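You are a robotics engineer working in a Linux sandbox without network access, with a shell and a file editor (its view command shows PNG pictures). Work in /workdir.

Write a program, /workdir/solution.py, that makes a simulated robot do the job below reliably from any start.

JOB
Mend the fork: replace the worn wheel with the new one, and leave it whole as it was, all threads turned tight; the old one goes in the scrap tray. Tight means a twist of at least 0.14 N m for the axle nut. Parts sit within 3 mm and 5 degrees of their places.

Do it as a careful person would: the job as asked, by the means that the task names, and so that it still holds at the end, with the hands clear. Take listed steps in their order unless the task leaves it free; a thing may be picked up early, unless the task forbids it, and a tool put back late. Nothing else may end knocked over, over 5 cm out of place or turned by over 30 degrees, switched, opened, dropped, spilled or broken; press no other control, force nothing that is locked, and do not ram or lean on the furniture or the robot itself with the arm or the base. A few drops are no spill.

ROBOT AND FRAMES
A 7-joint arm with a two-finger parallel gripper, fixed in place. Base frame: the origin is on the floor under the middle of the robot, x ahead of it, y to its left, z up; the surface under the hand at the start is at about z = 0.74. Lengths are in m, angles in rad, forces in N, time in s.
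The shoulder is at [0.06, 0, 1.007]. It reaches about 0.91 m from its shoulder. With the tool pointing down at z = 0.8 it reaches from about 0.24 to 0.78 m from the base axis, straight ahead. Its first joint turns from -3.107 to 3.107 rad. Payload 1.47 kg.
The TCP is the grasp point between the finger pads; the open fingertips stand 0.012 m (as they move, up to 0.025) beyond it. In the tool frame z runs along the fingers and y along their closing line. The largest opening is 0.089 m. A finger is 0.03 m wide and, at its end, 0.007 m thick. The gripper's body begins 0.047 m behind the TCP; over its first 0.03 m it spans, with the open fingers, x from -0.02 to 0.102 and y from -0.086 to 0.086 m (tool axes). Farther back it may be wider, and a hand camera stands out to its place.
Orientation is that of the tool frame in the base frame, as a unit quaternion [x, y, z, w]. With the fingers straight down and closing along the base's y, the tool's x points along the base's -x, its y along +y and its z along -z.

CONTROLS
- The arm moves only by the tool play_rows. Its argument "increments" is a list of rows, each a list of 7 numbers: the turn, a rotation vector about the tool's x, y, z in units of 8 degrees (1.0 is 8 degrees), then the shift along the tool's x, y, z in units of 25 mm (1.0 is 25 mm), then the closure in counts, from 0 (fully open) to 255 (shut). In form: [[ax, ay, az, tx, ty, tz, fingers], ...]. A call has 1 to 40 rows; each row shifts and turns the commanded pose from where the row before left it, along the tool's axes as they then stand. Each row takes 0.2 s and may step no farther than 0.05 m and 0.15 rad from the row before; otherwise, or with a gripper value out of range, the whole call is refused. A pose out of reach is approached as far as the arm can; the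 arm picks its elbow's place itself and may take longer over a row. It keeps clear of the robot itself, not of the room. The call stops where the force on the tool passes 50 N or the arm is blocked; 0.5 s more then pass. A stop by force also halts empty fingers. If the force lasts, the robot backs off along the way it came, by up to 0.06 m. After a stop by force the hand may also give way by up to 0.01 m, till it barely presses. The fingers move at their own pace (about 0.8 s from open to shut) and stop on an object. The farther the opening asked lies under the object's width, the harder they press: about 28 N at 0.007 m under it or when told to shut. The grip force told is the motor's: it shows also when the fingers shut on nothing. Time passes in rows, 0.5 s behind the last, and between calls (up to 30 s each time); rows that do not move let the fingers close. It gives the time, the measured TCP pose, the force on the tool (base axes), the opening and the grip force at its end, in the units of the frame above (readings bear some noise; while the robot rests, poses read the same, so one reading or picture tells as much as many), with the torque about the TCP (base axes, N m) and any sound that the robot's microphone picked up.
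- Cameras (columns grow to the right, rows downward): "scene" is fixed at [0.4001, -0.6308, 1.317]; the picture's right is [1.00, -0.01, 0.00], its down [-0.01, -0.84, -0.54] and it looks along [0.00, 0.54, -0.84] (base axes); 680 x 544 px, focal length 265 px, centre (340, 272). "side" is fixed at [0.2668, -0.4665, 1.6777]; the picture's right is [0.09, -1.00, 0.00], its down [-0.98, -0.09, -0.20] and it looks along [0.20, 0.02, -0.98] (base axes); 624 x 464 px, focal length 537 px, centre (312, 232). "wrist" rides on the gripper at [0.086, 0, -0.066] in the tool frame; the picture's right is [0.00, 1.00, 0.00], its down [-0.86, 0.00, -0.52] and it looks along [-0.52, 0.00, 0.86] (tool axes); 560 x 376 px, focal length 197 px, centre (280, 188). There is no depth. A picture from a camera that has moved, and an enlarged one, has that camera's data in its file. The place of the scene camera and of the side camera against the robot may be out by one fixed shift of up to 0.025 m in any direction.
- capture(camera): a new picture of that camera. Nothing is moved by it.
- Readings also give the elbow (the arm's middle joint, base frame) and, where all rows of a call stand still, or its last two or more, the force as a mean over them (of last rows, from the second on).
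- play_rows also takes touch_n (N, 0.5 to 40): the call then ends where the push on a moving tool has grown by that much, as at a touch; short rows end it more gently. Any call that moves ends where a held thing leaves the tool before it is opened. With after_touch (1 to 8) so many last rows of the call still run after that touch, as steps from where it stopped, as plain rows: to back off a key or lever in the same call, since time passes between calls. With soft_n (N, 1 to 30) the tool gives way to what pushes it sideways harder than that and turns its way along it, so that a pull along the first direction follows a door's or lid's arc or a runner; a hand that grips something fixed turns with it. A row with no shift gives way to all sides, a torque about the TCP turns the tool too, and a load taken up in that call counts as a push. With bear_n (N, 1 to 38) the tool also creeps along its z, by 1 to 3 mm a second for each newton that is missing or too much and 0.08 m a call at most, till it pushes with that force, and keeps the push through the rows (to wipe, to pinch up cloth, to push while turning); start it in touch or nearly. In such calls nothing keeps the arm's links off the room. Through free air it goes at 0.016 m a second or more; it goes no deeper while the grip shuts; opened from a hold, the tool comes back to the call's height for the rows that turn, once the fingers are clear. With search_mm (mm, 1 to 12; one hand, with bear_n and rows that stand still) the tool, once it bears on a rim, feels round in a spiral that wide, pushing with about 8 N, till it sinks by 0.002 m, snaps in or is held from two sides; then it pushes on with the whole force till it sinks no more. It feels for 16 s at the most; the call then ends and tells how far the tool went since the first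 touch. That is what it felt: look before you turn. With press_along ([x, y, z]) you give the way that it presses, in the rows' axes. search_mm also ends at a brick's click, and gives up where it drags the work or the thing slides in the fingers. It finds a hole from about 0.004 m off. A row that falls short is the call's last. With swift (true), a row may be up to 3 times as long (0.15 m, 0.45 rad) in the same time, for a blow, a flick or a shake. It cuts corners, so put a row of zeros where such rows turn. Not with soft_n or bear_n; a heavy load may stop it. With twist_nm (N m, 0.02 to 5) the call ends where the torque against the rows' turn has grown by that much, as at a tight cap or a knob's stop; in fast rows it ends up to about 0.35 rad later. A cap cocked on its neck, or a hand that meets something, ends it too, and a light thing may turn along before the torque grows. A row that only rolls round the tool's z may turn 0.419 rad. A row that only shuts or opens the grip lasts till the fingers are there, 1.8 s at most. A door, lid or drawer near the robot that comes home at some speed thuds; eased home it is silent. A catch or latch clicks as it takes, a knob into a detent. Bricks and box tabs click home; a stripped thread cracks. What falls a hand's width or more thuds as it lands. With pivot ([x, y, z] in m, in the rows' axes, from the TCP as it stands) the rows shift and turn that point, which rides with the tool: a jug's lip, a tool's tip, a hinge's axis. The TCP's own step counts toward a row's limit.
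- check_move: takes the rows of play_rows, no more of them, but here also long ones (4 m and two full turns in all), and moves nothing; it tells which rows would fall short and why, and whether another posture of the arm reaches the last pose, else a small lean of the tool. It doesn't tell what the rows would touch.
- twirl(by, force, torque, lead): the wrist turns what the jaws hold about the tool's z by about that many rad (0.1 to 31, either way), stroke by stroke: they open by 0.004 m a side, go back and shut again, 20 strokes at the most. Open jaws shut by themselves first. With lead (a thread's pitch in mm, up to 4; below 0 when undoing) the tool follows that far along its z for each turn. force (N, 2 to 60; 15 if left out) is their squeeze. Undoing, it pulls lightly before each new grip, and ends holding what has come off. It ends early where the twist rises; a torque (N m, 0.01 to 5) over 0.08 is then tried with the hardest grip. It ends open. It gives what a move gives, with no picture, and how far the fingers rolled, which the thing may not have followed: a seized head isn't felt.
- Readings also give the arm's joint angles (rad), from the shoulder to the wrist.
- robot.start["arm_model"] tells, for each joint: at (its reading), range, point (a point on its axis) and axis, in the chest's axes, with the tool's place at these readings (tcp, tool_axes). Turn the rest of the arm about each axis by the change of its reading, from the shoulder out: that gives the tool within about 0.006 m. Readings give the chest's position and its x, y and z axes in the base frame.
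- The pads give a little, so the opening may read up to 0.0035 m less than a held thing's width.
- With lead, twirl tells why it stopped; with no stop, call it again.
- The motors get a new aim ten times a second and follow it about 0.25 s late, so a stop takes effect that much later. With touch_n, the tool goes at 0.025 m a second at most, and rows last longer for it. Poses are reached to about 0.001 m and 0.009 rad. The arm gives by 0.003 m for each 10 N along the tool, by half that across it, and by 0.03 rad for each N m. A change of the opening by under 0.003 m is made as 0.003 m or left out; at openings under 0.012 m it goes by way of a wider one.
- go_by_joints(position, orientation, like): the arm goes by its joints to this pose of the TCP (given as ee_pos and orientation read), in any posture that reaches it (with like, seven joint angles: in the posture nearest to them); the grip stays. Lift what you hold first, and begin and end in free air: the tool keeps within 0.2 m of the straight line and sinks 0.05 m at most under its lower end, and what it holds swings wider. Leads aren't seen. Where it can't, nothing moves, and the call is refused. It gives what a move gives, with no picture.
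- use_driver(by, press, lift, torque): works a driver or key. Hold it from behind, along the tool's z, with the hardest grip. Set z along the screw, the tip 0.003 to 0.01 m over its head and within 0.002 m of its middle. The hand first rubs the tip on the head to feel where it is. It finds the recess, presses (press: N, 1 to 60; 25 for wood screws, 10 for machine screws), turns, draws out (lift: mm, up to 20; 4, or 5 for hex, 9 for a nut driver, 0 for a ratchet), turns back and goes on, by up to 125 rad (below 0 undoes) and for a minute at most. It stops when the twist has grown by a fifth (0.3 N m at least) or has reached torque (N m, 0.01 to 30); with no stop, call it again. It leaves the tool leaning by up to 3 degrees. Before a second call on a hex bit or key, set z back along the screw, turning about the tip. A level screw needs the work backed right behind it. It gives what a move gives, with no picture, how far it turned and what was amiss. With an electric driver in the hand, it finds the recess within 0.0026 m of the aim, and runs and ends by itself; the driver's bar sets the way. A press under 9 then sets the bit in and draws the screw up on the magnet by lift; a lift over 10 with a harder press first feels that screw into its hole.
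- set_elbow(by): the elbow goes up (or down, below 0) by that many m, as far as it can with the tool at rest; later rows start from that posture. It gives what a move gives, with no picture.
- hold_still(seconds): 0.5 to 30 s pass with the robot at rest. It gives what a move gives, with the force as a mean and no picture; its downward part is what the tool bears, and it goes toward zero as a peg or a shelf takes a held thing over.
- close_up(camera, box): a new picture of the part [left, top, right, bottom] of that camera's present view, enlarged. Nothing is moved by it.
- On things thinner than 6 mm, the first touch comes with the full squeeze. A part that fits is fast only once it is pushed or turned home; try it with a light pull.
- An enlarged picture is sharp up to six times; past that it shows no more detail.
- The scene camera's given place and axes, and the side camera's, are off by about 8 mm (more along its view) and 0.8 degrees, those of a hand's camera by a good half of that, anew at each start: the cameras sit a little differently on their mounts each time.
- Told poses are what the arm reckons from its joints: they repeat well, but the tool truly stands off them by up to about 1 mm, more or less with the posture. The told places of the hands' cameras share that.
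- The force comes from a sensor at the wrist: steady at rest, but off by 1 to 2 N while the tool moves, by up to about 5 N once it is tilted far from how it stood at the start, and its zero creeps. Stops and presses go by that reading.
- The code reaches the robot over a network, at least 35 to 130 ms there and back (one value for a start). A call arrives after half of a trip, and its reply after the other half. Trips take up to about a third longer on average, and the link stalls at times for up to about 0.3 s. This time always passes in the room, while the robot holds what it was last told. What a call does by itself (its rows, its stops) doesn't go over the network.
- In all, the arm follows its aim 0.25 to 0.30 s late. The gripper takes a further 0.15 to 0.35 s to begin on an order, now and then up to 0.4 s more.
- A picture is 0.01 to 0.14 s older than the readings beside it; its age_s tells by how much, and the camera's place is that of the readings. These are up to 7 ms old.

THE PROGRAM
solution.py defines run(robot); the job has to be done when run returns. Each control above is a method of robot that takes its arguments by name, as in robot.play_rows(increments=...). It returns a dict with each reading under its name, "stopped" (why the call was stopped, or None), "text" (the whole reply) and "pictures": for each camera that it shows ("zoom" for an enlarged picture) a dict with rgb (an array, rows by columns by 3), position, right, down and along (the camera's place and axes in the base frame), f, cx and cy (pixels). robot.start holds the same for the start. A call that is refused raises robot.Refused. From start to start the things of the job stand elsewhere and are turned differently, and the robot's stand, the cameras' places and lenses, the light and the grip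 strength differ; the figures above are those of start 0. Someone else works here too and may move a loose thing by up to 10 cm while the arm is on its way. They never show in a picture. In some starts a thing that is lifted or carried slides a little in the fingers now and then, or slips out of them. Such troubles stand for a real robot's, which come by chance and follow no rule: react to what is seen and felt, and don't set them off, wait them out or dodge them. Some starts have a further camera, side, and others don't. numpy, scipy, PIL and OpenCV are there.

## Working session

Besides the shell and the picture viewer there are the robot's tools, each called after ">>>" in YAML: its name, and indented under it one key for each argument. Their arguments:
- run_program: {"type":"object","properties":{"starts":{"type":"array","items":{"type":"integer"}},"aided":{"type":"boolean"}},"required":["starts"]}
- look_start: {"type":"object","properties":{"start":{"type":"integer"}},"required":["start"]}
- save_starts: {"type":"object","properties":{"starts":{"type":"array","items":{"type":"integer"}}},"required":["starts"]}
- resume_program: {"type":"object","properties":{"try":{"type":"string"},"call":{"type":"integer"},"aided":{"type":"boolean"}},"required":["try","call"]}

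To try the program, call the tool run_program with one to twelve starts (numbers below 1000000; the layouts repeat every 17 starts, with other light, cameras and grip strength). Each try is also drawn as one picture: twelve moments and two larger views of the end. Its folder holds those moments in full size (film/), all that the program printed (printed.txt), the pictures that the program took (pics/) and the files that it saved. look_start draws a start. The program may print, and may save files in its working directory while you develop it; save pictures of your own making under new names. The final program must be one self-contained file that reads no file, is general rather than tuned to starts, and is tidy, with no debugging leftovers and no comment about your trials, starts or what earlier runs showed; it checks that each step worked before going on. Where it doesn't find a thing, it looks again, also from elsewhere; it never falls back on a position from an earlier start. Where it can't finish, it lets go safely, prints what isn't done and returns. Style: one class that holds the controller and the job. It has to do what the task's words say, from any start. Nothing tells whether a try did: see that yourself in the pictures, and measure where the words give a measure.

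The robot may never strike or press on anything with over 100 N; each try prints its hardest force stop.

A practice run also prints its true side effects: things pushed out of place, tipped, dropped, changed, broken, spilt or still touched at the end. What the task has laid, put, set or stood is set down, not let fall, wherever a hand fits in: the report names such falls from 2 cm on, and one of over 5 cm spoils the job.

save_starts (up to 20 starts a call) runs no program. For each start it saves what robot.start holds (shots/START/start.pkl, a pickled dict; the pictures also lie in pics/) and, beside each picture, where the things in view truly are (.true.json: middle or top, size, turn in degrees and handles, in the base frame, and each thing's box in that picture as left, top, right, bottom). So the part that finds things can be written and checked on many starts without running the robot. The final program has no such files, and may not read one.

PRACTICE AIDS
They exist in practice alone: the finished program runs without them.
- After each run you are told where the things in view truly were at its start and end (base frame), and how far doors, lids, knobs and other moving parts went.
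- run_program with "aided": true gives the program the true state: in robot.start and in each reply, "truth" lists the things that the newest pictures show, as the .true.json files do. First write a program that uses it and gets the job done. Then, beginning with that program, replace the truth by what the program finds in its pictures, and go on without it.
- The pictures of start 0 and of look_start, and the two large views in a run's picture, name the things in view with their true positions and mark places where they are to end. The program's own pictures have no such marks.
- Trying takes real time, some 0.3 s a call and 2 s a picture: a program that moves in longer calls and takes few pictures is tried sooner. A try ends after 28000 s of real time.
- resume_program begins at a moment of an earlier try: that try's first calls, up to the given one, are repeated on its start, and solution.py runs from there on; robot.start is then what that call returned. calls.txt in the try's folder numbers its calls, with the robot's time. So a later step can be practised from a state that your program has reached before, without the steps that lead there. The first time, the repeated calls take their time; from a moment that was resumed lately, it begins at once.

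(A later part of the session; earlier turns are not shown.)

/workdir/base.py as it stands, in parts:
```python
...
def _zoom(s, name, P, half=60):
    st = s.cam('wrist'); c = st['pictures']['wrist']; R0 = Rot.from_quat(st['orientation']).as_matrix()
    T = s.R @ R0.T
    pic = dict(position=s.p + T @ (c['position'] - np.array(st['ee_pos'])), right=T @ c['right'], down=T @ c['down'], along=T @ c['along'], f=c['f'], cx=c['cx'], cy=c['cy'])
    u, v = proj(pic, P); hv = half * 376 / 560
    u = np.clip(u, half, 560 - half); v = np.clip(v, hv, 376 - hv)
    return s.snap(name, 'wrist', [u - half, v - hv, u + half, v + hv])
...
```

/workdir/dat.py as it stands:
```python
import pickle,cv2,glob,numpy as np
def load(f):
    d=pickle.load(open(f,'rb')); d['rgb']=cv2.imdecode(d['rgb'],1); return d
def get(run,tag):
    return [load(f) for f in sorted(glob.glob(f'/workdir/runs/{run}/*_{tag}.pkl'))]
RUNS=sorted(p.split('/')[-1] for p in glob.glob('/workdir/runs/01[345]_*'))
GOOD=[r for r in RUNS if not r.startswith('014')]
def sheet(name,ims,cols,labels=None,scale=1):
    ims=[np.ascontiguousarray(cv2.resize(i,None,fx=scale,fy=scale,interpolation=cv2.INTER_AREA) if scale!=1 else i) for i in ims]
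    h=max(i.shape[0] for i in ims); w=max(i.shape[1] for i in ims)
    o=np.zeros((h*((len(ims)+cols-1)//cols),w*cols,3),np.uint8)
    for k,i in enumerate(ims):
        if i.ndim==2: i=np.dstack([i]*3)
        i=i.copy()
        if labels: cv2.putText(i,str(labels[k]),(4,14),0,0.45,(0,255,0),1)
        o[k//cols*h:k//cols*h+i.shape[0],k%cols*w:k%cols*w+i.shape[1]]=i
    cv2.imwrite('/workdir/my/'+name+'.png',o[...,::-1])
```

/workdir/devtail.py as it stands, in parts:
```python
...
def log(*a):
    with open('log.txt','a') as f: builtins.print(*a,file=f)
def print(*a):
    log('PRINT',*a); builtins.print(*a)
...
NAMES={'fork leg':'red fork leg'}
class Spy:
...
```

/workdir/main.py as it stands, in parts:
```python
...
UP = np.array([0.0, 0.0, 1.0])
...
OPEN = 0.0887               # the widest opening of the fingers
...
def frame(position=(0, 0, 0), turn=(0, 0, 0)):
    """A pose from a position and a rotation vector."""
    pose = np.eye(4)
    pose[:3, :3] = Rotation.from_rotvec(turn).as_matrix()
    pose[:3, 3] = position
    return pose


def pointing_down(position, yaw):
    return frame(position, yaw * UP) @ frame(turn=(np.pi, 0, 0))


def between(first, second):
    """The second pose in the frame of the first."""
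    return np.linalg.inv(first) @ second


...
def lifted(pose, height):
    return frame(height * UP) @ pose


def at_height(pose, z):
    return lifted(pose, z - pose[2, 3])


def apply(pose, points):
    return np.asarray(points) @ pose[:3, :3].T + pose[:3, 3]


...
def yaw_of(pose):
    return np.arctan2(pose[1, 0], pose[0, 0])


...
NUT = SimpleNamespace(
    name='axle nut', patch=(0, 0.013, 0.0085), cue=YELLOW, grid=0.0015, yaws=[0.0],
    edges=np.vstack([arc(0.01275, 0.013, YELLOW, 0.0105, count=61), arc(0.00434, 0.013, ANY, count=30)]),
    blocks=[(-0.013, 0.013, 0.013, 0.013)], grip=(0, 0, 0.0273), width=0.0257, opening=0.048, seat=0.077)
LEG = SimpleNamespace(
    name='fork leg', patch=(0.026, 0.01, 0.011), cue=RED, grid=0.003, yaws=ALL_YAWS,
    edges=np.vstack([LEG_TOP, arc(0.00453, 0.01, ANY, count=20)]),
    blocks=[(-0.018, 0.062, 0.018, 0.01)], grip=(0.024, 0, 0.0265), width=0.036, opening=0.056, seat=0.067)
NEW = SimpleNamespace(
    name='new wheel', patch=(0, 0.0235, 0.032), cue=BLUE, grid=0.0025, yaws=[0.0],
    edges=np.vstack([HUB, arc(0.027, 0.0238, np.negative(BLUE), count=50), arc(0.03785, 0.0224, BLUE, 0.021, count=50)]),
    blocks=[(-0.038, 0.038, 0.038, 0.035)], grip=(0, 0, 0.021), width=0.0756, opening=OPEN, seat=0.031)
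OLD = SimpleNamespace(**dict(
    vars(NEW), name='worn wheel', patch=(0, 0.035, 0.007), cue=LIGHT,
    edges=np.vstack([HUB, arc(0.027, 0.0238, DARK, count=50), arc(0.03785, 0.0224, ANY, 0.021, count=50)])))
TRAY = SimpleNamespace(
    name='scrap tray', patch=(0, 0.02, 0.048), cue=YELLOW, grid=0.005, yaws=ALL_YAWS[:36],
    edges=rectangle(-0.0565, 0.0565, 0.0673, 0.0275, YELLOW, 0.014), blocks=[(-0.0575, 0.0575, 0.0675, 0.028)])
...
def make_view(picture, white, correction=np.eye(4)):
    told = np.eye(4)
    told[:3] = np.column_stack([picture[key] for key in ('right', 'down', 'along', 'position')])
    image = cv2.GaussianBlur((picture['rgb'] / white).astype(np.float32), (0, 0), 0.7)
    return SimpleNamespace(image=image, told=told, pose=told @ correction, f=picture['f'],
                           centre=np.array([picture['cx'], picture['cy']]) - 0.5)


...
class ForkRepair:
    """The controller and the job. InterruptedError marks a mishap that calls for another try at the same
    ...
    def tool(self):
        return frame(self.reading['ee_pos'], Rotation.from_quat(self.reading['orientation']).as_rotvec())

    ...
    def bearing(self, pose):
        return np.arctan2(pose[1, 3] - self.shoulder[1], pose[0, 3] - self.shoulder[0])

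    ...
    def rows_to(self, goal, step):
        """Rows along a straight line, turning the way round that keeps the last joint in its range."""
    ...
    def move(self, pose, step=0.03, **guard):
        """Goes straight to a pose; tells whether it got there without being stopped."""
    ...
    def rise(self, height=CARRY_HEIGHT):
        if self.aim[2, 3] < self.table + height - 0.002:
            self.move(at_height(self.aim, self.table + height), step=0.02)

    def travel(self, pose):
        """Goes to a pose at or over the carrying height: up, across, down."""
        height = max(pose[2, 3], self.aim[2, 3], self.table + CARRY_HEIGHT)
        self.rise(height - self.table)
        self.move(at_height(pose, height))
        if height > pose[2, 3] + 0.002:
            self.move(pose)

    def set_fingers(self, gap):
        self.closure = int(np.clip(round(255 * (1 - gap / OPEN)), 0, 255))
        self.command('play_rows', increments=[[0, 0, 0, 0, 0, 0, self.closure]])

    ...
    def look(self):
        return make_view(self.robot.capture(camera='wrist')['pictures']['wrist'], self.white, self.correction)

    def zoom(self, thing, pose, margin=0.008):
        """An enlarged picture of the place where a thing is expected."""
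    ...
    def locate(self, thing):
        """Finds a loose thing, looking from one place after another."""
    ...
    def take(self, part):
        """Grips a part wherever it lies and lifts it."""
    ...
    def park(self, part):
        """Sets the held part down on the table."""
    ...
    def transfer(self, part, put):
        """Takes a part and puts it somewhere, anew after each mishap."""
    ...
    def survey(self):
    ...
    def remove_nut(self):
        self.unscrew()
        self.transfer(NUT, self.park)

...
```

```bash
cd /workdir && grep -v "^  measure" runs/016_start41/log.txt | cut -c1-200 | sed -n 8,80p; sed -n 1,60p runs/014_start12/log.txt | cut -c1-200 | head -50
```

```text
  corr [ 1.7 -0.4 -2.9] [ 1.1 30.8 18. ] fork [519.3 478.6 739.4] -90.17875182208905 {'new wheel': '[   0.9 -150.7   -0.1] y90.2 t0.0', 'scrap tray': '[209.7   2.7  -0.1] y154.1 t0.0'}
== 18 37s unscrew 
    twirl 22 -14.678 [0.5192, 0.4801, 0.8484] 0.0387 [0.3, 0.3, 0.0] [0.52, 0.48, 0.827]
    twirl 24 -12.741 [0.5194, 0.48, 0.8504] 0.0387 [0.3, 0.3, -0.2] [0.52, 0.48, 0.829]
    twirl 26 -12.566 [0.5195, 0.4799, 0.8533] 0.0387 [0.1, 0.2, -0.2] [0.52, 0.48, 0.831]
    stop 28 twirl None it turns too hard, or the strokes slip, at about 0.32 N m [0.5199, 0.4802, 0.8525] [0.1, 0.5, -0.2]
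    twirl 28 -3.91 [0.5199, 0.4802, 0.8525] 0.0387 [0.1, 0.5, -0.2] [0.52, 0.48, 0.831]
    stop 30 twirl None it has come off its thread and is still held [0.5191, 0.4807, 0.8589] [0.4, 0.2, -0.6]
    twirl 30 -7.505 [0.5191, 0.4807, 0.8589] 0.026 [0.4, 0.2, -0.6] [0.519, 0.48, 0.836]
== 30 356s transfer axle nut park
  parking_spot 30 [-110.  -80.   -0.] y0.0 t0.0
  inhand 33 q0.78 [1.2 0.1 2.4] t0.4 0.026 F [0.3, -0.1, -0.7] err [ 1.1 -0.7 -0.1] true tilt 1
  inhand 35 q0.92 [ 2.  -0.1  2.9] t1.0 0.026 F [0.4, -0.1, -0.8] err [ 2.1 -0.1 -0.7] true tilt 1
  lower 36 -0.4 off [-1.  -0.1] [0.0, -0.1, 0.4]
== 38 369s transfer fork leg park
  inhand 50 q0.92 [ 0.6 -0.  -0. ] t0.9 0.036 F [0.6, -0.8, -0.1] err [ 1.3  0.  -0.9] true tilt 1
  parking_spot 51 [ 110. -150.    0.] y0.0 t0.0
  inhand 53 q0.96 [0.  0.1 0.1] t0.8 0.036 F [0.3, 0.0, -1.1] err [ 1.1 -0.5 -0.8] true tilt 0
  inhand 55 q0.98 [0.  0.3 0.2] t0.9 0.036 F [0.2, 0.1, -0.9] err [ 1.8 -0.7 -1.2] true tilt 0
  lower 56 -0.1 off [-0.5  0.5] [0.4, 0.1, -0.4]
== 58 398s transfer worn wheel scrap
  inhand 70 q0.68 [0.6 0.3 0.2] t0.5 0.0757 F [0.2, 0.0, 0.2] err [ 0.8 -0.4 -0.3] true tilt 1
  inhand 77 q0.77 [2.  0.1 0.3] t0.4 0.0757 F [0.2, 0.0, -1.8] err [ 1.  -0.3 -0.6] true tilt 0
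  inhand 79 q0.78 [2.  0.3 0.6] t0.5 0.0757 F [-0.2, 0.1, -1.8] err [ 0.6 -0.2 -0. ] true tilt 0
  lower 81 0.2 off [ 0.6 -1.6] [0.5, 0.0, -0.3]
  is_scrapped 88 True
== 88 444s transfer new wheel mount
  inhand 99 q0.79 [0.3 0.7 0.7] t0.6 0.0757 F [0.1, 2.3, 1.7] err [ 1.2 -0.7 -0.6] true tilt 0
  inhand 102 q0.79 [-0.2  0.5  1. ] t0.4 0.0757 F [0.0, 0.3, -1.7] err [ 1.2 -0.8 -0.8] true tilt 0
  inhand 104 q0.79 [-0.9  0.7  0.7] t0.3 0.0757 F [0.3, 0.1, -1.6] err [ 1.4 -0.4 -0.1] true tilt 0
    stop 106 play_rows 6 stopped in row 34: the force on the tool changed by as much as was asked; the commanded pose now lies on the r [0.5198, 0.4797, 0.793] [0.1, 0.2, 0.0]
  lower 106 0.9 off [0.1 0.3] [0.1, 0.2, 0.0]
== 109 480s transfer fork leg mount
  inhand 121 q0.98 [ 1.  -0.1 -0.2] t0.2 0.036 F [0.3, 0.0, -0.2] err [ 1.4 -0.2 -0.6] true tilt 0
  inhand 124 q0.98 [ 1.2  0.5 -0.2] t0.3 0.036 F [0.1, 0.1, -0.3] err [ 1.5 -0.9 -0.7] true tilt 0
  inhand 126 q0.99 [ 1.  -0.1 -0.3] t0.2 0.036 F [0.2, 0.1, -0.9] err [ 1.4  0.2 -1. ] true tilt 0
    stop 128 play_rows 6 stopped in row 17: the force on the tool changed by as much as was asked; the commanded pose now lies on the r [0.5196, 0.4536, 0.8325] [-0.1, 0.1, 0.0]
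  lower 128 -0.2 off [0.1 0.4] [-0.1, 0.1, 0.0]
== 131 510s transfer axle nut screw_on
  inhand 143 q0.97 [ 0.5 -0.3  1.1] t1.6 0.026 F [0.0, 0.0, -0.3] err [ 2.5 -0.6 -1.9] true tilt 0
  inhand 146 q0.93 [ 0.7 -0.2  1.5] t2.0 0.026 F [0.4, 0.0, -0.8] err [ 2.3 -1.  -2. ] true tilt 2
  inhand 148 q0.93 [ 0.8 -0.1  1.4] t2.0 0.026 F [0.0, -0.1, -0.6] err [ 3.  -0.2 -1.3] true tilt 2
    stop 150 play_rows 6 stopped in row 7: the force on the tool changed by as much as was asked; the commanded pose now lies on the ro [0.5194, 0.4785, 0.8521] [0.5, 0.1, -0.4]
  lower 150 -0.2 off [-0.8  0.2] [0.5, 0.1, -0.4]
    twirl 152 19.373 [0.5193, 0.48, 0.8475] 0.0387 [0.3, 0.2, -0.1] [0.52, 0.48, 0.827]
    twirl 154 15.708 [0.5193, 0.48, 0.844] 0.0387 [0.5, 0.0, -0.4] [0.52, 0.48, 0.824]
    stop 156 twirl None the twist at the wrist rose to the torque asked for [0.5193, 0.4803, 0.8435] [0.0, 0.1, -0.1]
    twirl 156 2.339 [0.5193, 0.4803, 0.8435] 0.0387 [0.0, 0.1, -0.1] [0.52, 0.48, 0.824]
  twist_of_nut 162 0.2400
  feel_nut 167 -0.0001
== 167 702s finish 
  is_scrapped 173 True
PRINT Done: the new wheel is fitted, the nut is home and tight, and the worn wheel lies in the tray.
END 174 709.0 9.749651726
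touch 0.8542
rolled -12.008 6 [ 0.52  -0.47   0.826] [ 0.5204 -0.4695  0.8472]
rolled -12.008 5 [ 0.52  -0.47   0.829] [ 0.52   -0.4697  0.8492]
rolled -12.008 6 [ 0.52  -0.47   0.831] [ 0.5202 -0.4693  0.8517]
   STOP twirl it has come off its thread and is still held
rolled -2.269 2 [ 0.52  -0.47   0.837] [ 0.5203 -0.4698  0.8573]
off axle nut tcp [0.5201, -0.4698, 0.868] rel [-0.0, 0.0, 37.0] tilt 0 gap 0.0386 0.1
carried axle nut tcp [0.4154, -0.4598, 0.8682] rel [-10.0, 105.0, 37.0] tilt 0 gap 0.0386 0.0
set axle nut tcp [0.4156, -0.4595, 0.7641] rel [-11.0, 104.0, -67.0] tilt 0 gap 0.0386 0.0
grip red fork leg tcp [0.5197, -0.4944, 0.8342] rel [2.0, 0.0, 22.0] tilt 1 gap 0.0359 28.1
off red fork leg tcp [0.5197, -0.4937, 0.8683] rel [3.0, 0.0, 22.0] tilt 1 gap 0.0359 27.6
carried red fork leg tcp [0.3989, -0.4095, 0.8683] rel [2.0, 0.0, 22.0] tilt 0 gap 0.0359 27.3
set red fork leg tcp [0.4005, -0.4103, 0.7675] rel [3.0, 0.0, 23.0] tilt 0 gap 0.0359 28.4
grip worn wheel tcp [0.5199, -0.4709, 0.7935] rel [1.0, 0.0, 5.0] tilt 0 gap 0.0757 27.7
off worn wheel tcp [0.5195, -0.4707, 0.8676] rel [2.0, 0.0, 5.0] tilt 0 gap 0.0757 27.3
carried worn wheel tcp [0.3987, -0.631, 0.8676] rel [2.0, -0.0, 5.0] tilt 4 gap 0.0757 27.8
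set worn wheel tcp [0.399, -0.6315, 0.7684] rel [2.0, -0.0, 5.0] tilt 4 gap 0.0757 27.9
grip new wheel tcp [0.4489, -0.3374, 0.7614] rel [0.0, 0.0, 3.0] tilt 0 gap 0.0757 28.1
lifted new wheel tcp [0.4487, -0.3368, 0.8685] rel [1.0, 0.0, 4.0] tilt 0 gap 0.0757 27.7
carried new wheel tcp [0.5197, -0.4698, 0.8677] rel [-0.0, -1.0, 4.0] tilt 0 gap 0.0757 27.1
touch new wheel tcp [0.5207, -0.4702, 0.7927] rel [0.0, 0.0, 4.0] tilt 0 gap 0.0757 27.8
grip red fork leg tcp [0.4012, -0.409, 0.7659] rel [2.0, -0.0, 21.0] tilt 0 gap 0.0359 27.4
lifted red fork leg tcp [0.4006, -0.4086, 0.8681] rel [2.0, 0.0, 21.0] tilt 0 gap 0.0359 27.9
carried red fork leg tcp [0.5197, -0.4947, 0.8689] rel [2.0, 0.0, 22.0] tilt 0 gap 0.0359 27.4
touch red fork leg tcp [0.52, -0.4935, 0.8329] rel [2.0, 0.0, 21.0] tilt 1 gap 0.0359 27.9
   SHORT [ 0.0013 -0.0008  0.0049]
grip axle nut tcp [0.5205, -0.4706, 0.8189] rel [1.0, -1.0, -12.0] tilt 0 gap 0.0456 27.5
   SHORT [-0.0006  0.0008 -0.0045]
lifted axle nut tcp [0.5194, -0.4692, 0.8635] rel [-1.0, -0.0, -3.0] tilt 1 gap 0.0452 27.8
carried axle nut tcp [0.5194, -0.4697, 0.8687] rel [-1.0, -0.0, -4.0] tilt 1 gap 0.0452 27.6
touch axle nut tcp [0.5198, -0.4693, 0.8495] rel [-1.0, 0.0, -2.0] tilt 1 gap 0.0452 28.6
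   STOP twirl the grip shut on nothing
rolled 5.445 3 [ 0.614 -0.597  0.747] [ 0.5201 -0.4694  0.8494]
torque 0.08 27.8; torque 0.0 21.2;    STOP play_rows stopped in row 1: the held thing left the tool; the commanded pose is now the measured one
torque 0.0 20.6; END {'axle nut': ([0.614, -0.597, 0.747], 110.0, 180), 'red fork leg': ([0.572, -0.432, 0.774], 57.0, 51), 'new wheel': ([0.52, -0.47, 0.789], -148.0, 0), 'worn wheel': ([0.4, -0.634,
```

```bash
cd /workdir && python - <<'E'
import glob,json,cv2,numpy as np
from dat import sheet
fs=sorted(glob.glob('runs/016_start45/pics/*_zoom.png'))
fs=[f for f in fs if int(f.split('/')[-1][:3])>=145]
ims=[];lab=[]
for f in fs:
    im=cv2.imread(f)[...,::-1].astype(float)
    red=((im[...,0]>1.8*im[...,1])&(im[...,0]>50)).mean()
    if red>0.05: ims.append(im.astype(np.uint8)); lab.append(f.split('/')[-1])
print(len(ims)); k=np.linspace(0,len(ims)-1,12).astype(int)
sheet('m',[ims[i] for i in k],4,[lab[i] for i in k],0.6)
E
cat runs/016_start45/pics/145_zoom.json
```

```text
22
{"position": [0.2495, 0.5907, 0.9468], "right": [0.7063, 0.7079, -0.0019], "down": [0.6087, -0.6061, 0.5121], "along": [0.3613, -0.3628, -0.859], "f": 805.2, "cx": 269.8, "cy": 355.6, "age_s": 0.034}
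```

View /workdir/my/m.png

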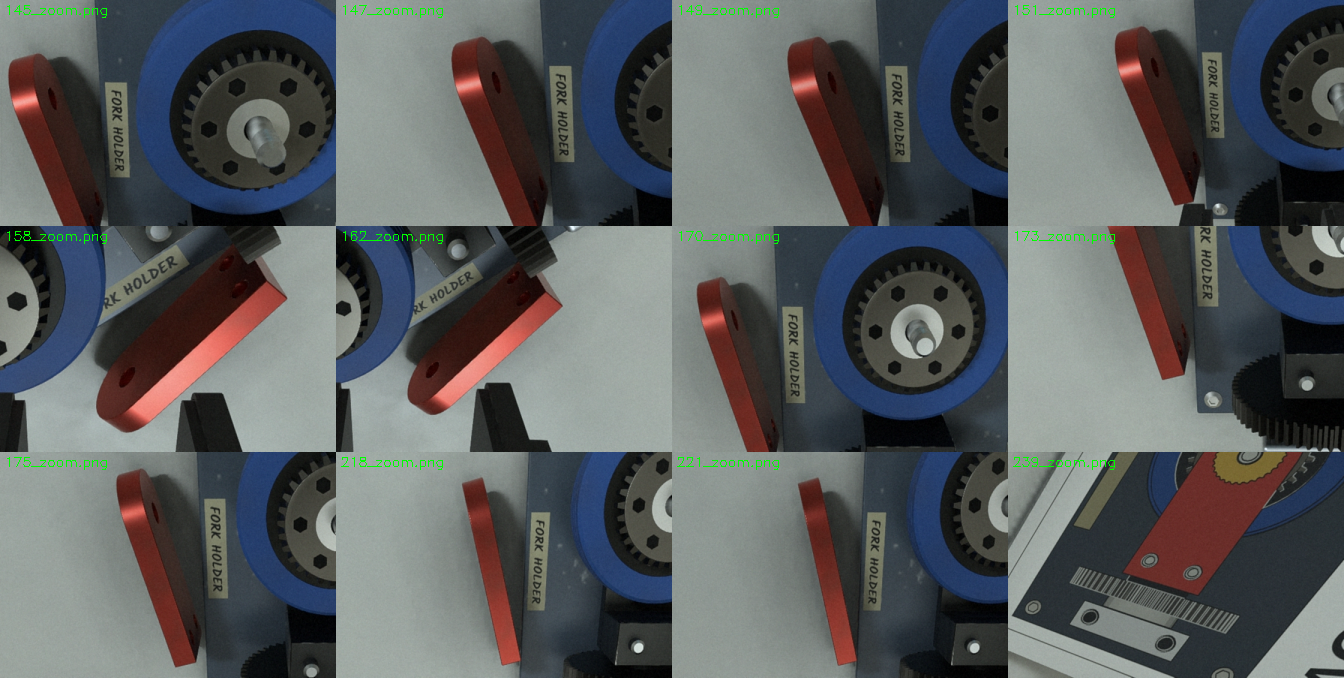

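```bash
cd /workdir && python - <<'E'
import cv2,numpy as np
from dat import sheet
a=cv2.imread('runs/016_start45/pics/158_zoom.png')[...,::-1]
b=cv2.imread('runs/016_start45/pics/135_zoom.png')[...,::-1]
g=lambda i:(255*(i/255.)**0.6).astype(np.uint8)
sheet('m',[g(a),g(b)],2,None,1.2)
E
cat aided.py | head -80
```

```text
import numpy as np, cv2, pickle
from scipy.spatial.transform import Rotation as Rot
UP=np.array([0,0,1.0])
def print(*a,**k):
    import builtins
    with open('log.txt','a') as f: builtins.print(*a,file=f,**k)
def wrap(a): return (a + np.pi) % (2 * np.pi) - np.pi
def radial(p): return np.arctan2(p[1], p[0] - 0.06)
def rz(a): return Rot.from_rotvec([0,0,a]).as_matrix()
def down(yaw): return rz(yaw)@np.diag([1.,-1,-1])
def yaw_of(R): return np.arctan2(R[1,0]+R[0,1],R[0,0]-R[1,1])
def cnt(gap): return int(round(255 * (1 - gap / 0.0887)))
def proj(pic, P):
    d = np.asarray(P) - pic['position']; z = d @ pic['along']
    return np.array([pic['cx'] + pic['f'] * (d @ pic['right']) / z, pic['cy'] + pic['f'] * (d @ pic['down']) / z]).T
class B:
    def __init__(s, robot):
        s.r=robot; s.last=robot.start; s.grip=0; s.sync(); s.k=0
        c=robot.start['pictures']['wrist']; R=s.R
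        s.cam={k:R.T@c[k] for k in ('right','down','along')}; s.cam['position']=R.T@(c['position']-s.p); s.f=c['f']
        s.T={}; s.note(robot.start)
    p=property(lambda s: np.array(s.last['ee_pos'],float))
    R=property(lambda s: Rot.from_quat(s.last['orientation']).as_matrix())
    gap=property(lambda s: s.last['finger_gap'])
    def sync(s): s.ap,s.aR=s.p,s.R
    def note(s,o):
        for t in o.get('truth') or []:
            if 'centre' in t: s.T[t['name']]=t
            elif 'top' in t and t['name']=='scrap tray': s.T['scrap tray']=dict(t,centre=t['top'],tilt=0)
    def c(s,n): return np.array(s.T[n]['centre'])
    def call(s,name,**k):
        o=getattr(s.r,name)(**k)
        if 'ee_pos' in o: s.last=o
        s.note(o)
        for key in o:
            if key not in KNOWN and not key.startswith(('stopped in','taken')) and 'times;' not in key: print('   KEY',key,o[key])
        if o['stopped'] and 'as much as was asked' not in o['stopped']: print('   STOP',name,o['stopped'])
        return o
    def mv(s,p,R=None,step=0.035,**k):
        p=np.array(p,float); p0,R0=s.ap,s.aR
        if R is None: R=R0
        j7=s.last['joint angles'][6]
        turn=wrap(yaw_of(R)-radial(p))-(-j7+wrap(yaw_of(R0)-radial(p0)+j7))+wrap(radial(p)-radial(p0))
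        if abs(wrap(turn))<0.2: turn=wrap(turn)
        rv=Rot.from_matrix(R0.T@rz(-turn)@R).as_rotvec()
        n=int(max(1,np.ceil(np.linalg.norm(p-p0)/step),np.ceil((abs(turn)+np.linalg.norm(rv))/0.14)))
        rows=[]; Rp=R0
        for i in range(1,n+1):
            Ri=rz(turn*i/n)@R0@Rot.from_rotvec(rv*i/n).as_matrix()
            rows.append([float(x) for x in [*(Rot.from_matrix(Rp.T@Ri).as_rotvec()/np.radians(8)),*(Rp.T@(p-p0)/n/0.025),s.grip]]); Rp=Ri
        while rows:
            o=s.call('play_rows',increments=rows[:40],**k); rows=rows[40:]
            if o['stopped']: break
        if o['stopped']:
            d=(p-p0)/max(1e-9,np.linalg.norm(p-p0)); s.ap=p0+d*((s.p-p0)@d); s.aR=R
            if 'as much as was asked' not in o['stopped']: s.sync()
        else:
            s.ap,s.aR=p,R
            if np.linalg.norm(s.p-p)>0.004: print('   SHORT',np.round(s.p-p,4)); s.sync()
            elif np.linalg.norm(o['force'])<4:
                s.ap=p+0.3*(s.p-p); s.aR=R@Rot.from_rotvec(0.3*Rot.from_matrix(R.T@s.R).as_rotvec()).as_matrix()
        return o
    def fingers(s,gap):
        s.grip=cnt(gap); return s.call('play_rows',increments=[[0,0,0,0,0,0,s.grip]])
    def snap(s,name,P=None,size=None,cam='wrist'):
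        if P is None: o=s.call('capture',camera=cam); pic=o['pictures'][cam]
        else:
            c={k:s.R@v for k,v in s.cam.items()}; c['position']=c['position']+s.p; c.update(f=s.f,cx=280,cy=188)
            u,v=proj(c,P); hv=float(np.clip(s.f*size/((P-c['position'])@c['along']),32,187)); hu=hv*560/376
            u=np.clip(u,hu,560-hu); v=np.clip(v,hv,376-hv)
            o=s.call('close_up',camera='wrist',box=[int(u-hu),int(v-hv),int(u+hu),int(v+hv)]); pic=o['pictures']['zoom']
        d=dict(pic); d.update(tcp=s.p,R=s.R,gap=s.gap,truth=dict(s.T)); d['rgb']=cv2.imencode('.png',pic['rgb'])[1]
        pickle.dump(d,open('%02d_%s.pkl'%(s.k,name),'wb')); s.k+=1
    def inhand(s,tag,n):
        print(tag,n,'tcp',s.last['ee_pos'],'rel',np.round(s.R.T@(s.c(n)-s.p)*1000).tolist(),'tilt',s.T[n]['tilt'],'gap',s.gap,s.last['gripper_force'])
KNOWN={'stopped','text','time_s','ee_pos','orientation','force','mean force','torque','finger_gap','gripper_force','joint angles','elbow',"joints allow a turn about the tool's z of",'chest position','chest axes','truth','pictures','stops so far','fingers rolled','strokes'}
def okyaw(p,ys): return min(ys,key=lambda y:abs(wrap(y-radial(p)))>2.6)
def run(robot):
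    b=B(robot); z=lambda P,h: np.array([P[0],P[1],h])
    NUT,LEG,OLD,NEW,TRAY='axle nut','red fork leg','worn wheel','new wheel','scrap tray'
```

View /workdir/my/m.png

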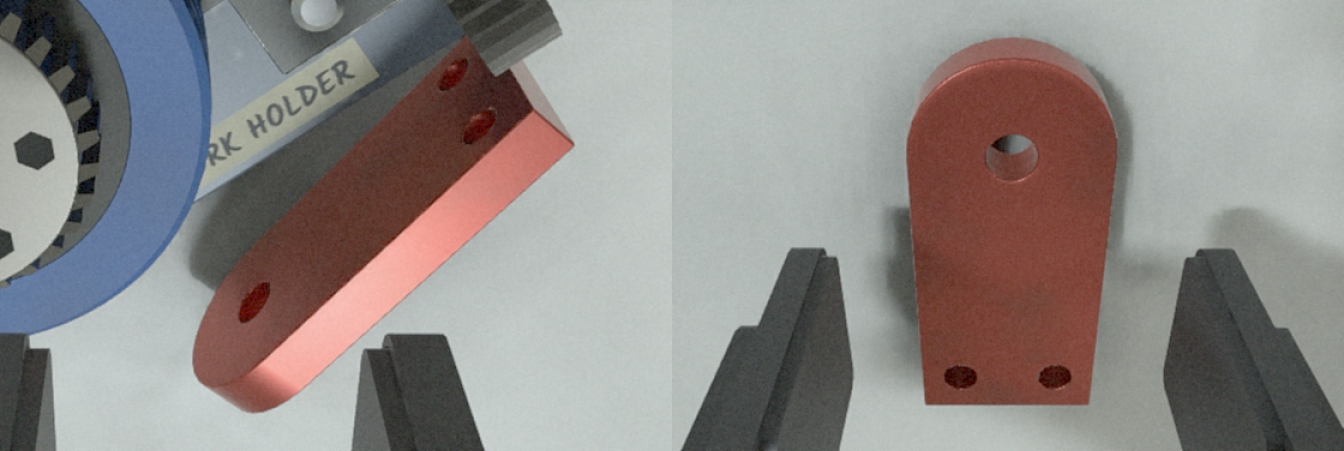

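```bash
cd /workdir && python - <<'E'
import pickle,json,numpy as np
for s in range(17):
    d=pickle.load(open(f'shots/{s}/start.pkl','rb'))
    T={t['name']:t for t in json.load(open(__import__('glob').glob(f'shots/{s}/pics/*scene*.true.json')[0]))['things'] if 'centre' in t}
    n=np.array(T['axle nut']['centre']); yaw=T['red fork leg']['yaw']
    sh=np.add(d['chest position'],d['arm_model']['point'][1])
    b=np.degrees(np.arctan2(*(n-sh)[1::-1])); 
    print(s,np.round(sh,3),'r',round(np.hypot(*(n-sh)[:2]),3),'v-dir minus bearing',round((yaw+90-b+180)%360-180))
print(d['arm_model'])
E
cat > exp1.py <<'E'

def run(robot):
    s=Spy(robot); j=ForkRepair(s)
    for r in (0.35,0.5,0.65):
      for psi in (0,25,50,90,-50):
        b=0.0
        p=np.array([0.06+r*np.cos(b),r*np.sin(b),0.77+0.3])
        p=np.array([0.06+r*np.cos(-0.9),r*np.sin(-0.9),0.77+0.3])
        P=pointing_down(p,j.bearing(frame(p))+np.radians(psi))
        j.move(P); a=np.degrees(j.reading['joint angles'])
        L=at_height(P@frame(turn=(0,np.radians(65),0)),0.77)
        rows=j.rows_to(L,0.03)
        o=s.check_move(increments=rows)
        log(r,psi,a,o['text'][:400].replace('\n',' | '))
E
cat main.py devtail.py exp1.py > solution.py
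```

```text
0 [0.06  0.    1.007] r 0.552 v-dir minus bearing 42
1 [ 0.06  -0.     1.007] r 0.552 v-dir minus bearing 42
2 [0.06  0.    1.007] r 0.532 v-dir minus bearing -8
3 [ 0.06  -0.     1.007] r 0.581 v-dir minus bearing 27
4 [ 0.06  -0.     1.007] r 0.544 v-dir minus bearing 17
5 [0.06  0.    1.007] r 0.632 v-dir minus bearing 35
6 [0.06  0.    1.007] r 0.623 v-dir minus bearing 6
7 [0.06  0.    1.007] r 0.665 v-dir minus bearing -46
8 [0.06  0.    1.007] r 0.529 v-dir minus bearing 3
9 [0.06  0.    1.007] r 0.552 v-dir minus bearing 42
10 [0.06  0.    1.007] r 0.594 v-dir minus bearing -46
11 [0.06  0.    1.007] r 0.619 v-dir minus bearing -21
12 [ 0.06  -0.     1.007] r 0.657 v-dir minus bearing 46
13 [0.06  0.    1.007] r 0.664 v-dir minus bearing 30
14 [ 0.06  -0.     1.007] r 0.594 v-dir minus bearing -46
15 [ 0.06  -0.     1.007] r 0.594 v-dir minus bearing -46
16 [ 0.06  -0.     1.007] r 0.552 v-dir minus bearing 42
{'at': [-1.40324, -0.8121, 0.83863, 2.16491, 0.57055, 1.58825, 2.4014], 'range': [[-3.05433, 3.05433], [-2.02458, 2.05949], [-3.05433, 3.05433], [-0.05236, 3.15905], [-3.05433, 3.05433], [-1.65806, 3.10669], [-3.05433, 3.05433]], 'point': [[0.06, 0.0, 0.0], [0.06, 0.0, 0.0], [0.0245, 0.2097, 0.2016], [0.0671, 0.1924, 0.227], [0.3475, -0.0066, 0.2981], [0.3475, -0.0066, 0.2981], [0.4037, -0.0578, 0.2011]], 'axis': [[0.0, 0.0, 1.0], [0.986, 0.1668, 0.0], [-0.121, 0.7156, 0.688], [0.5738, 0.616, -0.5397], [0.739, -0.6735, 0.017], [0.6736, 0.7391, 0.0003], [-0.0001, 0.0005, -1.0]], 'slides': [False, False, False, False, False, False, False], 'tcp': [0.4037, -0.0577, 0.0513], 'tool_axes': [[-1.0, -0.0011, 0.0001], [-0.0011, 1.0, 0.0005], [-0.0001, 0.0005, -1.0]]}
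```

>>> run_program:
  starts: [0]
  aided: true

```text
start 0: the program ran to its end; ended at 35 s after 30 calls; force stops 0; side effects: none; picture: runs/017_start0/film.png
truly, at the start (base frame, m): new wheel middle [0.554, -0.235, 0.757], turned -13.0 degrees; red fork leg middle [0.47, -0.392, 0.812], turned -90.0 degrees; axle nut middle [0.47, -0.37, 0.824], turned -90.0 degrees; worn wheel middle [0.47, -0.37, 0.789], turned -90.0 degrees; scrap tray top [0.435, -0.581, 0.744], turned -68.0 degrees; scrap tray middle [0.435, -0.581, 0.754], turned -68.0 degrees
truly, at the end (base frame, m): new wheel middle [0.554, -0.235, 0.757], turned -13.0 degrees; red fork leg middle [0.47, -0.392, 0.812], turned -90.0 degrees; axle nut middle [0.47, -0.37, 0.824], turned -90.0 degrees; worn wheel middle [0.47, -0.37, 0.789], turned -90.0 degrees; scrap tray top [0.435, -0.581, 0.744], turned -68.0 degrees; scrap tray middle [0.435, -0.581, 0.754], turned -68.0 degrees; fork leaflet middle [0.803, -0.428, 0.873], turned -85.0 degrees
```

```bash
cd /workdir && cat runs/017_start0/log.txt | cut -c1-420
```

```text
0.35 0 [-37.8 -25.7 -10.8 124.2  -4.7  80.9   4.7] would fall short: row 10, 11 (row 10: joint 5 at its end (1 is at the shoulder); short by 0.006 m and 0.017 rad; another posture of the arm reaches the last pose)
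0.35 25 [-35.1 -25.9 -12.9 124.2  -5.8  81.2 -19.2] every row is in reach
0.35 50 [-30.  -26.3 -17.  123.9  -7.4  81.6 -42.6] every row is in reach
0.35 90 [-21.7 -27.6 -23.1 123.8 -10.7  82.1 -79.2] every row is in reach
0.35 -50 [-47.2 -24.8  -3.4 123.9  -1.6  81.2  51.9] every row is in reach
0.5 0 [-42.5   4.3  -9.5  95.    0.8  80.8  -0.5] every row is in reach
0.5 25 [-42.9   4.3  -9.   95.1   0.7  80.7 -25.3] every row is in reach
0.5 50 [-43.4   4.2  -8.5  95.2   0.7  80.7 -50.5] every row is in reach
0.5 90 [-44.1   4.1  -7.8  95.3   0.7  80.5 -90.5] every row is in reach
0.5 -50 [-38.5   4.3 -13.8  95.1   1.   80.7  49.6] every row is in reach
0.65 0 [-50.1  40.2  -3.4  43.5   2.4  93.2  -0.8] every row is in reach
0.65 25 [-51.5  40.    0.   43.6   0.   93.2 -25. ] every row is in reach
0.65 50 [-53.1  39.7   3.4  44.3  -2.3  92.8 -49.4] every row is in reach
0.65 90 [-55.4  41.    8.8  42.2  -5.8  94.2 -87.9] every row is in reach
0.65 -50 [-46.4  39.8 -11.3  44.8   7.3  92.6  47.4] every row is in reach
```

```bash
cd /workdir && cat >> devtail.py <<'E'

import pickle, base64
PARTS={p.name:p for p in (NUT,LEG,NEW,OLD,TRAY)}
def save_state(j):
    d={k:v for k,v in vars(j).items() if k!='robot'}; d['held']=j.held.name if j.held else None
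    d['reading']={k:v for k,v in j.reading.items() if k not in('pictures','truth')}
    d['lens']=SimpleNamespace(**dict(vars(j.lens),image=np.zeros(j.lens.image.shape[:2]+(0,))))
    d['T']=j.robot.T; d['n']=j.robot.n; d['room']=j.room.astype(np.float16)
    pickle.dump(d,open(f'state_{j.robot.n}.pkl','wb'))
def load_state(robot,blob):
    import zlib
    d=pickle.loads(zlib.decompress(base64.b64decode(blob))); s=Spy(robot); s.T=d.pop('T'); s.n=d.pop('n')
    j=ForkRepair.__new__(ForkRepair); vars(j).update(d); j.robot=s; j.held=PARTS.get(d['held']); j.room=j.room.astype(float)
    return j
def snap(j,tag,thing=None,pose=None):
    v=j.look() if thing is None else j.zoom(thing,pose,0.025)
    keep(j,tag,v)
def keep(j,tag,v):
    d=dict(vars(v)); d['image']=cv2.imencode('.png',np.clip(v.image*170,0,255).astype(np.uint8))[1]
    d.update(truth=dict(j.robot.T),tool=j.tool,fork=j.fork,gap=j.reading['finger_gap'])
    pickle.dump(d,open(f'{j.robot.n:03d}_{tag}.pkl','wb'))
E
cat > mk.py <<'E'
import sys,zlib,base64
# mk.py tail.py [state.pkl]
src=open('main.py').read()+open('devtail.py').read()
if len(sys.argv)>2: src+='\nBLOB='+repr(base64.b64encode(zlib.compress(open(sys.argv[2],'rb').read())))+'\n'
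if len(sys.argv)>1: src+=open(sys.argv[1]).read()
open('solution.py','w').write(src)
E
cat > exp2.py <<'E'

def run(robot):
    s=Spy(robot); j=ForkRepair(s)
    j.survey(); j.remove_nut(); save_state(j); j.transfer(LEG,j.park); save_state(j); j.transfer(OLD,j.scrap); save_state(j)
E
python mk.py exp2.py
```

```text
(no output)
```

>>> run_program:
  starts: [0,2,7]
  aided: true

```text
start 0: the program ran to its end; ended at 390 s after 85 calls; force stops 0; side effects: none; picture: runs/018_start0/film.png
truly, at the start (base frame, m): new wheel middle [0.554, -0.235, 0.757], turned -13.0 degrees; red fork leg middle [0.47, -0.392, 0.812], turned -90.0 degrees; axle nut middle [0.47, -0.37, 0.824], turned -90.0 degrees; worn wheel middle [0.47, -0.37, 0.789], turned -90.0 degrees; scrap tray top [0.435, -0.581, 0.744], turned -68.0 degrees; scrap tray middle [0.435, -0.581, 0.754], turned -68.0 degrees
truly, at the end (base frame, m): new wheel middle [0.554, -0.235, 0.757], turned -13.0 degrees; red fork leg middle [0.32, -0.391, 0.745], turned -90.0 degrees; axle nut middle [0.441, -0.259, 0.747], turned -139.0 degrees; worn wheel middle [0.435, -0.581, 0.761], turned 147.0 degrees; scrap tray top [0.436, -0.581, 0.744], turned -68.0 degrees; scrap tray middle [0.436, -0.581, 0.754], turned -68.0 degrees; fork leaflet middle [0.803, -0.428, 0.873], turned -85.0 degrees

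start 2: the program ran to its end; ended at 326 s after 85 calls; force stops 0; side effects: none; picture: runs/018_start2/film.png
truly, at the start (base frame, m): new wheel middle [0.267, 0.523, 0.757], turned 92.0 degrees; red fork leg middle [0.397, 0.409, 0.812], turned -45.0 degrees; axle nut middle [0.382, 0.424, 0.824], turned -45.0 degrees; worn wheel middle [0.382, 0.424, 0.789], turned -45.0 degrees; scrap tray top [0.49, 0.231, 0.744], turned -48.0 degrees; scrap tray middle [0.49, 0.231, 0.754], turned -48.0 degrees; fork leaflet middle [0.581, 0.513, 0.873], turned -46.0 degrees
truly, at the end (base frame, m): new wheel middle [0.267, 0.523, 0.757], turned 92.0 degrees; red fork leg middle [0.291, 0.302, 0.745], turned -45.0 degrees; axle nut middle [0.24, 0.397, 0.747], turned -56.0 degrees; worn wheel middle [0.492, 0.231, 0.761], turned 98.0 degrees; scrap tray top [0.49, 0.231, 0.744], turned -48.0 degrees; scrap tray middle [0.49, 0.231, 0.754], turned -48.0 degrees; fork leaflet middle [0.581, 0.513, 0.873], turned -46.0 degrees

start 7: the program ran to its end; ended at 350 s after 100 calls; force stops 0; side effects: none; picture: runs/018_start7/film.png
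truly, at the start (base frame, m): new wheel middle [0.37, 0.482, 0.757], turned -19.0 degrees; red fork leg middle [0.52, 0.458, 0.812], turned -90.0 degrees; axle nut middle [0.52, 0.48, 0.824], turned -90.0 degrees; worn wheel middle [0.52, 0.48, 0.789], turned -90.0 degrees; scrap tray top [0.524, 0.275, 0.744], turned -116.0 degrees; scrap tray middle [0.524, 0.275, 0.754], turned -116.0 degrees
truly, at the end (base frame, m): new wheel middle [0.37, 0.482, 0.757], turned -19.0 degrees; red fork leg middle [0.37, 0.347, 0.745], turned -90.0 degrees; axle nut middle [0.43, 0.59, 0.747], turned -97.0 degrees; worn wheel middle [0.524, 0.275, 0.761], turned 63.0 degrees; scrap tray top [0.524, 0.275, 0.744], turned -116.0 degrees; scrap tray middle [0.524, 0.275, 0.754], turned -116.0 degrees; fork leaflet middle [0.783, 0.464, 0.873], turned -91.0 degrees
Trying again: the worn wheel does not come free.
```

```bash
cd /workdir && ls runs/018_start*/*.pkl; grep -A22 "transfer worn" runs/018_start7/log.txt | cut -c1-250; sed -n 66,72p runs/018_start7/calls.txt
```

```text
runs/018_start0/state_35.pkl
runs/018_start0/state_55.pkl
runs/018_start0/state_85.pkl
runs/018_start2/state_33.pkl
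runs/018_start2/state_53.pkl
runs/018_start2/state_85.pkl
runs/018_start7/state_100.pkl
runs/018_start7/state_33.pkl
runs/018_start7/state_53.pkl
== 53 286s transfer worn wheel scrap
  measure 56 worn wheel q0.81 [ 0.4 -0.1 31.9] y0.0 t0.5 err [ 0.9 -0.6  0.1] true tilt 0
  measure 61 worn wheel q0.79 [-0.2 -0.1 31.8] y0.0 t0.6 err [ 0.3 -0.6  0. ] true tilt 0
  measure 63 worn wheel q0.69 [-0.7  0.  31.7] y0.0 t0.4 err [-0.1 -0.5 -0.1] true tilt 0
  inhand 65 q0.70 [1.2 0.2 0.9] t0.7 0.0757 F [2.4, 1.4, 0.0] err [-0.  -0.9 -0.1] true tilt 0
    stop 66 play_rows 15 stopped in row 5: the force on the tool changed by as much as was asked; the commanded pose now lies on the ro [0.5194, 0.4785, 0.8021] [1.8, 1.2, -3.0]
PRINT Trying again: the worn wheel does not come free.
  measure 73 worn wheel q0.83 [ 0.2 -0.5 31.9] y-0.6 t0.5 err [ 0.8 -0.   0.1] true tilt 0
  measure 78 worn wheel q0.79 [ 0.2 -0.3 32.1] y-0.6 t0.4 err [0.7 0.2 0.3] true tilt 0
  measure 80 worn wheel q0.69 [-0.5 -0.3 31.6] y-0.6 t0.4 err [ 0.   0.1 -0.2] true tilt 0
  inhand 82 q0.70 [ 0.4  0.1 -0.1] t0.7 0.0757 F [2.4, 1.4, 0.0] err [ 0.4 -0.6 -0.1] true tilt 0
  measure 86 scrap tray q0.72 [205.7   4.2   0.2] y153.7 t0.4 err [ 1.3 -0.4 -0.1] true tilt 0
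  inhand 89 q0.79 [ 2.1 -0.4  0.2] t0.4 0.0757 F [0.1, 0.1, -1.6] err [ 0.9 -1.2 -0.4] true tilt 0
  inhand 91 q0.81 [ 2.1 -0.  -0. ] t0.5 0.0757 F [-0.1, 0.1, -1.8] err [ 1.9 -0.2 -0.3] true tilt 0
  measure 92 scrap tray q0.61 [205.3   4.1  -0.2] y153.9 t0.3 err [ 1.1 -0.5 -0.5] true tilt 0
  lower 93 0.3 off [-0.6 -0.3] [0.0, 0.2, -1.5]
  measure 98 scrap tray q1.00 [205.7   4.1   0.4] y153.8 t0.7 err [ 1.2 -0.5  0.1] true tilt 0
  measure 100 worn wheel q0.98 [206.    4.2   4.3] y153.2 t0.6 err [ 1.5 -0.5  0.5] true tilt 0
  is_scrapped 100 True
66 300.9 s play_rows
67 302.3 s play_rows
68 303.1 s play_rows
69 304.5 s play_rows
70 306.1 s play_rows
71 306.9 s play_rows
72 307.6 s play_rows
```

```bash
cd /workdir && cat > exp3.py <<'E'

CEN={'axle nut':0.00775,'new wheel':0.012,'worn wheel':0.012,'fork leg':0.005}
def tname(p): return NAMES.get(p.name,p.name)
def tip(gap): return np.interp(gap,[0,.0187,.0326,.0469,.0609,.0748,.0887],[.0244,.0254,.025,.0236,.0211,.0174,.0123])
def tour(j,part,pose,tag):
    c=apply(pose,((part.blocks[0][0]+part.blocks[0][1])/2,0,part.blocks[0][3]/2))
    for h,roll in ((0.14,0.3),(0.14,2.3),(0.14,-1.9),(0.24,1.2)):
        j.travel(pointing_down((*c[:2],j.table+h),j.bearing(frame(c))+roll))
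        snap(j,tag+'_z',part,pose)
        if h>0.2 or roll==0.3: snap(j,tag+'_w')
    t=j.robot.T[tname(part)]; log(tag,'pred',c*1000,np.degrees(np.arccos(pose[2,2])),t)
    return frame(np.array(t['centre'])-c)@pose
def flip(j,part,pose,spot,azim,pick,place,width,centre,yaw,deep):
    c=apply(pose,centre)
    R=pointing_down(c,yaw)@frame(turn=(0,np.radians(pick),0))
    for d in np.arange(deep,-0.02,-0.0005):
        G=R@frame((0,0,d-tip(width)))
        if apply(G,[(x,0,tip(width)) for x in(-.015,.015)])[:,2].min()>j.table+0.0015: break
    j.set_fingers(min(OPEN,width+0.02))
    j.travel(at_height(G@frame((0,0,-0.04)),j.table+0.16))
    j.move(G@frame((0,0,-0.04)),step=0.01)
    ok=j.move(G,step=0.004,touch_n=5)
    j.set_fingers(width-0.008)
    log('grip',part.name,'d',d,ok,j.reading['finger_gap'],j.reading['force'])
    inh=between(j.tool,pose)
    j.move(lifted(j.aim,0.1),step=0.01)
    snap(j,part.name[:3]+'_held_z',part,j.tool@inh)
    P=pointing_down(apply(j.fork,(*spot,0.14)),yaw_of(j.fork)+azim)
    j.move(P)
    L=P@frame(turn=(0,np.radians(place),0))
    ok=j.move(L); log(' lean',ok,np.degrees(j.reading['joint angles']),j.reading['elbow'],j.reading['force'],j.reading['finger_gap'])
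    j.move(at_height(L,j.table+0.075),step=0.01,touch_n=6)
    ok=j.move(at_height(L,j.table),step=0.002,touch_n=4); log(' down',ok,j.tool[2,3]-j.table,np.degrees(j.reading['joint angles']),j.reading['elbow'])
    new=j.tool@inh
    keep(j,part.name[:3]+'_scene',make_view(j.robot.capture(camera='scene')['pictures']['scene'],j.white))
    j.set_fingers(min(OPEN,width+0.014))
    j.move(lifted(j.aim@frame((0,0,-0.03)),0.01),step=0.005)
    j.rise(0.15); j.move(at_height(pointing_down(j.aim[:3,3],yaw_of(P)),j.table+0.15)); log(' back',np.degrees(j.reading['joint angles']))
    # snap to rest
    k=np.argmax(np.abs(new[2,:3])) if part is LEG else None
    v=new[:3,2] if k is None else new[:3,k]
    goal=np.sign(v[2])*UP if (k is not None or abs(v[2])>0.7) else v*(1,1,0)/np.hypot(*v[:2])
    c=apply(new,centre); new=frame(turn=np.cross(v,goal))@new; new[:3,3]+=c-apply(new,centre)
    return new
def run(robot):
    j=load_state(robot,BLOB)
    for part,spot in ((NUT,(-0.11,-0.10)),(LEG,(0,-0.14)),(NEW,(-0.12,0.0)),(OLD,(0.11,-0.13))):
        pose=j.locate(part)
        if part is OLD:
            j.take(OLD); j.park(OLD); pose=j.locate(part); spot=between(j.fork,pose)[:2,3]
        width={'axle nut':0.0257,'fork leg':0.080}.get(part.name,0.0756); centre=(0.022*(part is LEG),0,CEN[part.name])
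        yaw=yaw_of(j.fork)+np.pi/2
        if part is NEW: yaw+=np.pi/2
        for k in range(2):
            if k: yaw=yaw_of(j.fork)+np.pi/2
            pose=flip(j,part,pose,spot,np.pi/2,-22,66,width,centre,yaw,0.004 if part is NUT else 0.008)
            pose=tour(j,part,pose,part.name[:3]+str(k+1))
        save_state(j)
        j.where[part.name]=frame(at_height(pose,j.table)[:3,3],yaw_of(pose)*UP)
E
python mk.py exp3.py runs/018_start0/state_85.pkl
```

```text
(no output)
```

>>> resume_program:
  try: "018_start0"
  call: 85
  aided: true

```text
start 0: the program ran to its end; ended at 955 s after 311 calls; force stops 0; side effects: none; picture: runs/019_start0/film.png
truly, at the start (base frame, m): new wheel middle [0.554, -0.235, 0.757], turned -13.0 degrees; red fork leg middle [0.47, -0.392, 0.812], turned -90.0 degrees; axle nut middle [0.47, -0.37, 0.824], turned -90.0 degrees; worn wheel middle [0.47, -0.37, 0.789], turned -90.0 degrees; scrap tray top [0.435, -0.581, 0.744], turned -68.0 degrees; scrap tray middle [0.435, -0.581, 0.754], turned -68.0 degrees
truly, at the end (base frame, m): new wheel middle [0.48, -0.25, 0.757], turned -75.0 degrees; red fork leg middle [0.348, -0.369, 0.758], turned -86.0 degrees; axle nut middle [0.393, -0.258, 0.746], turned -33.0 degrees; worn wheel middle [0.319, -0.469, 0.757], turned -63.0 degrees; scrap tray top [0.435, -0.581, 0.744], turned -68.0 degrees; scrap tray middle [0.435, -0.581, 0.754], turned -68.0 degrees
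```

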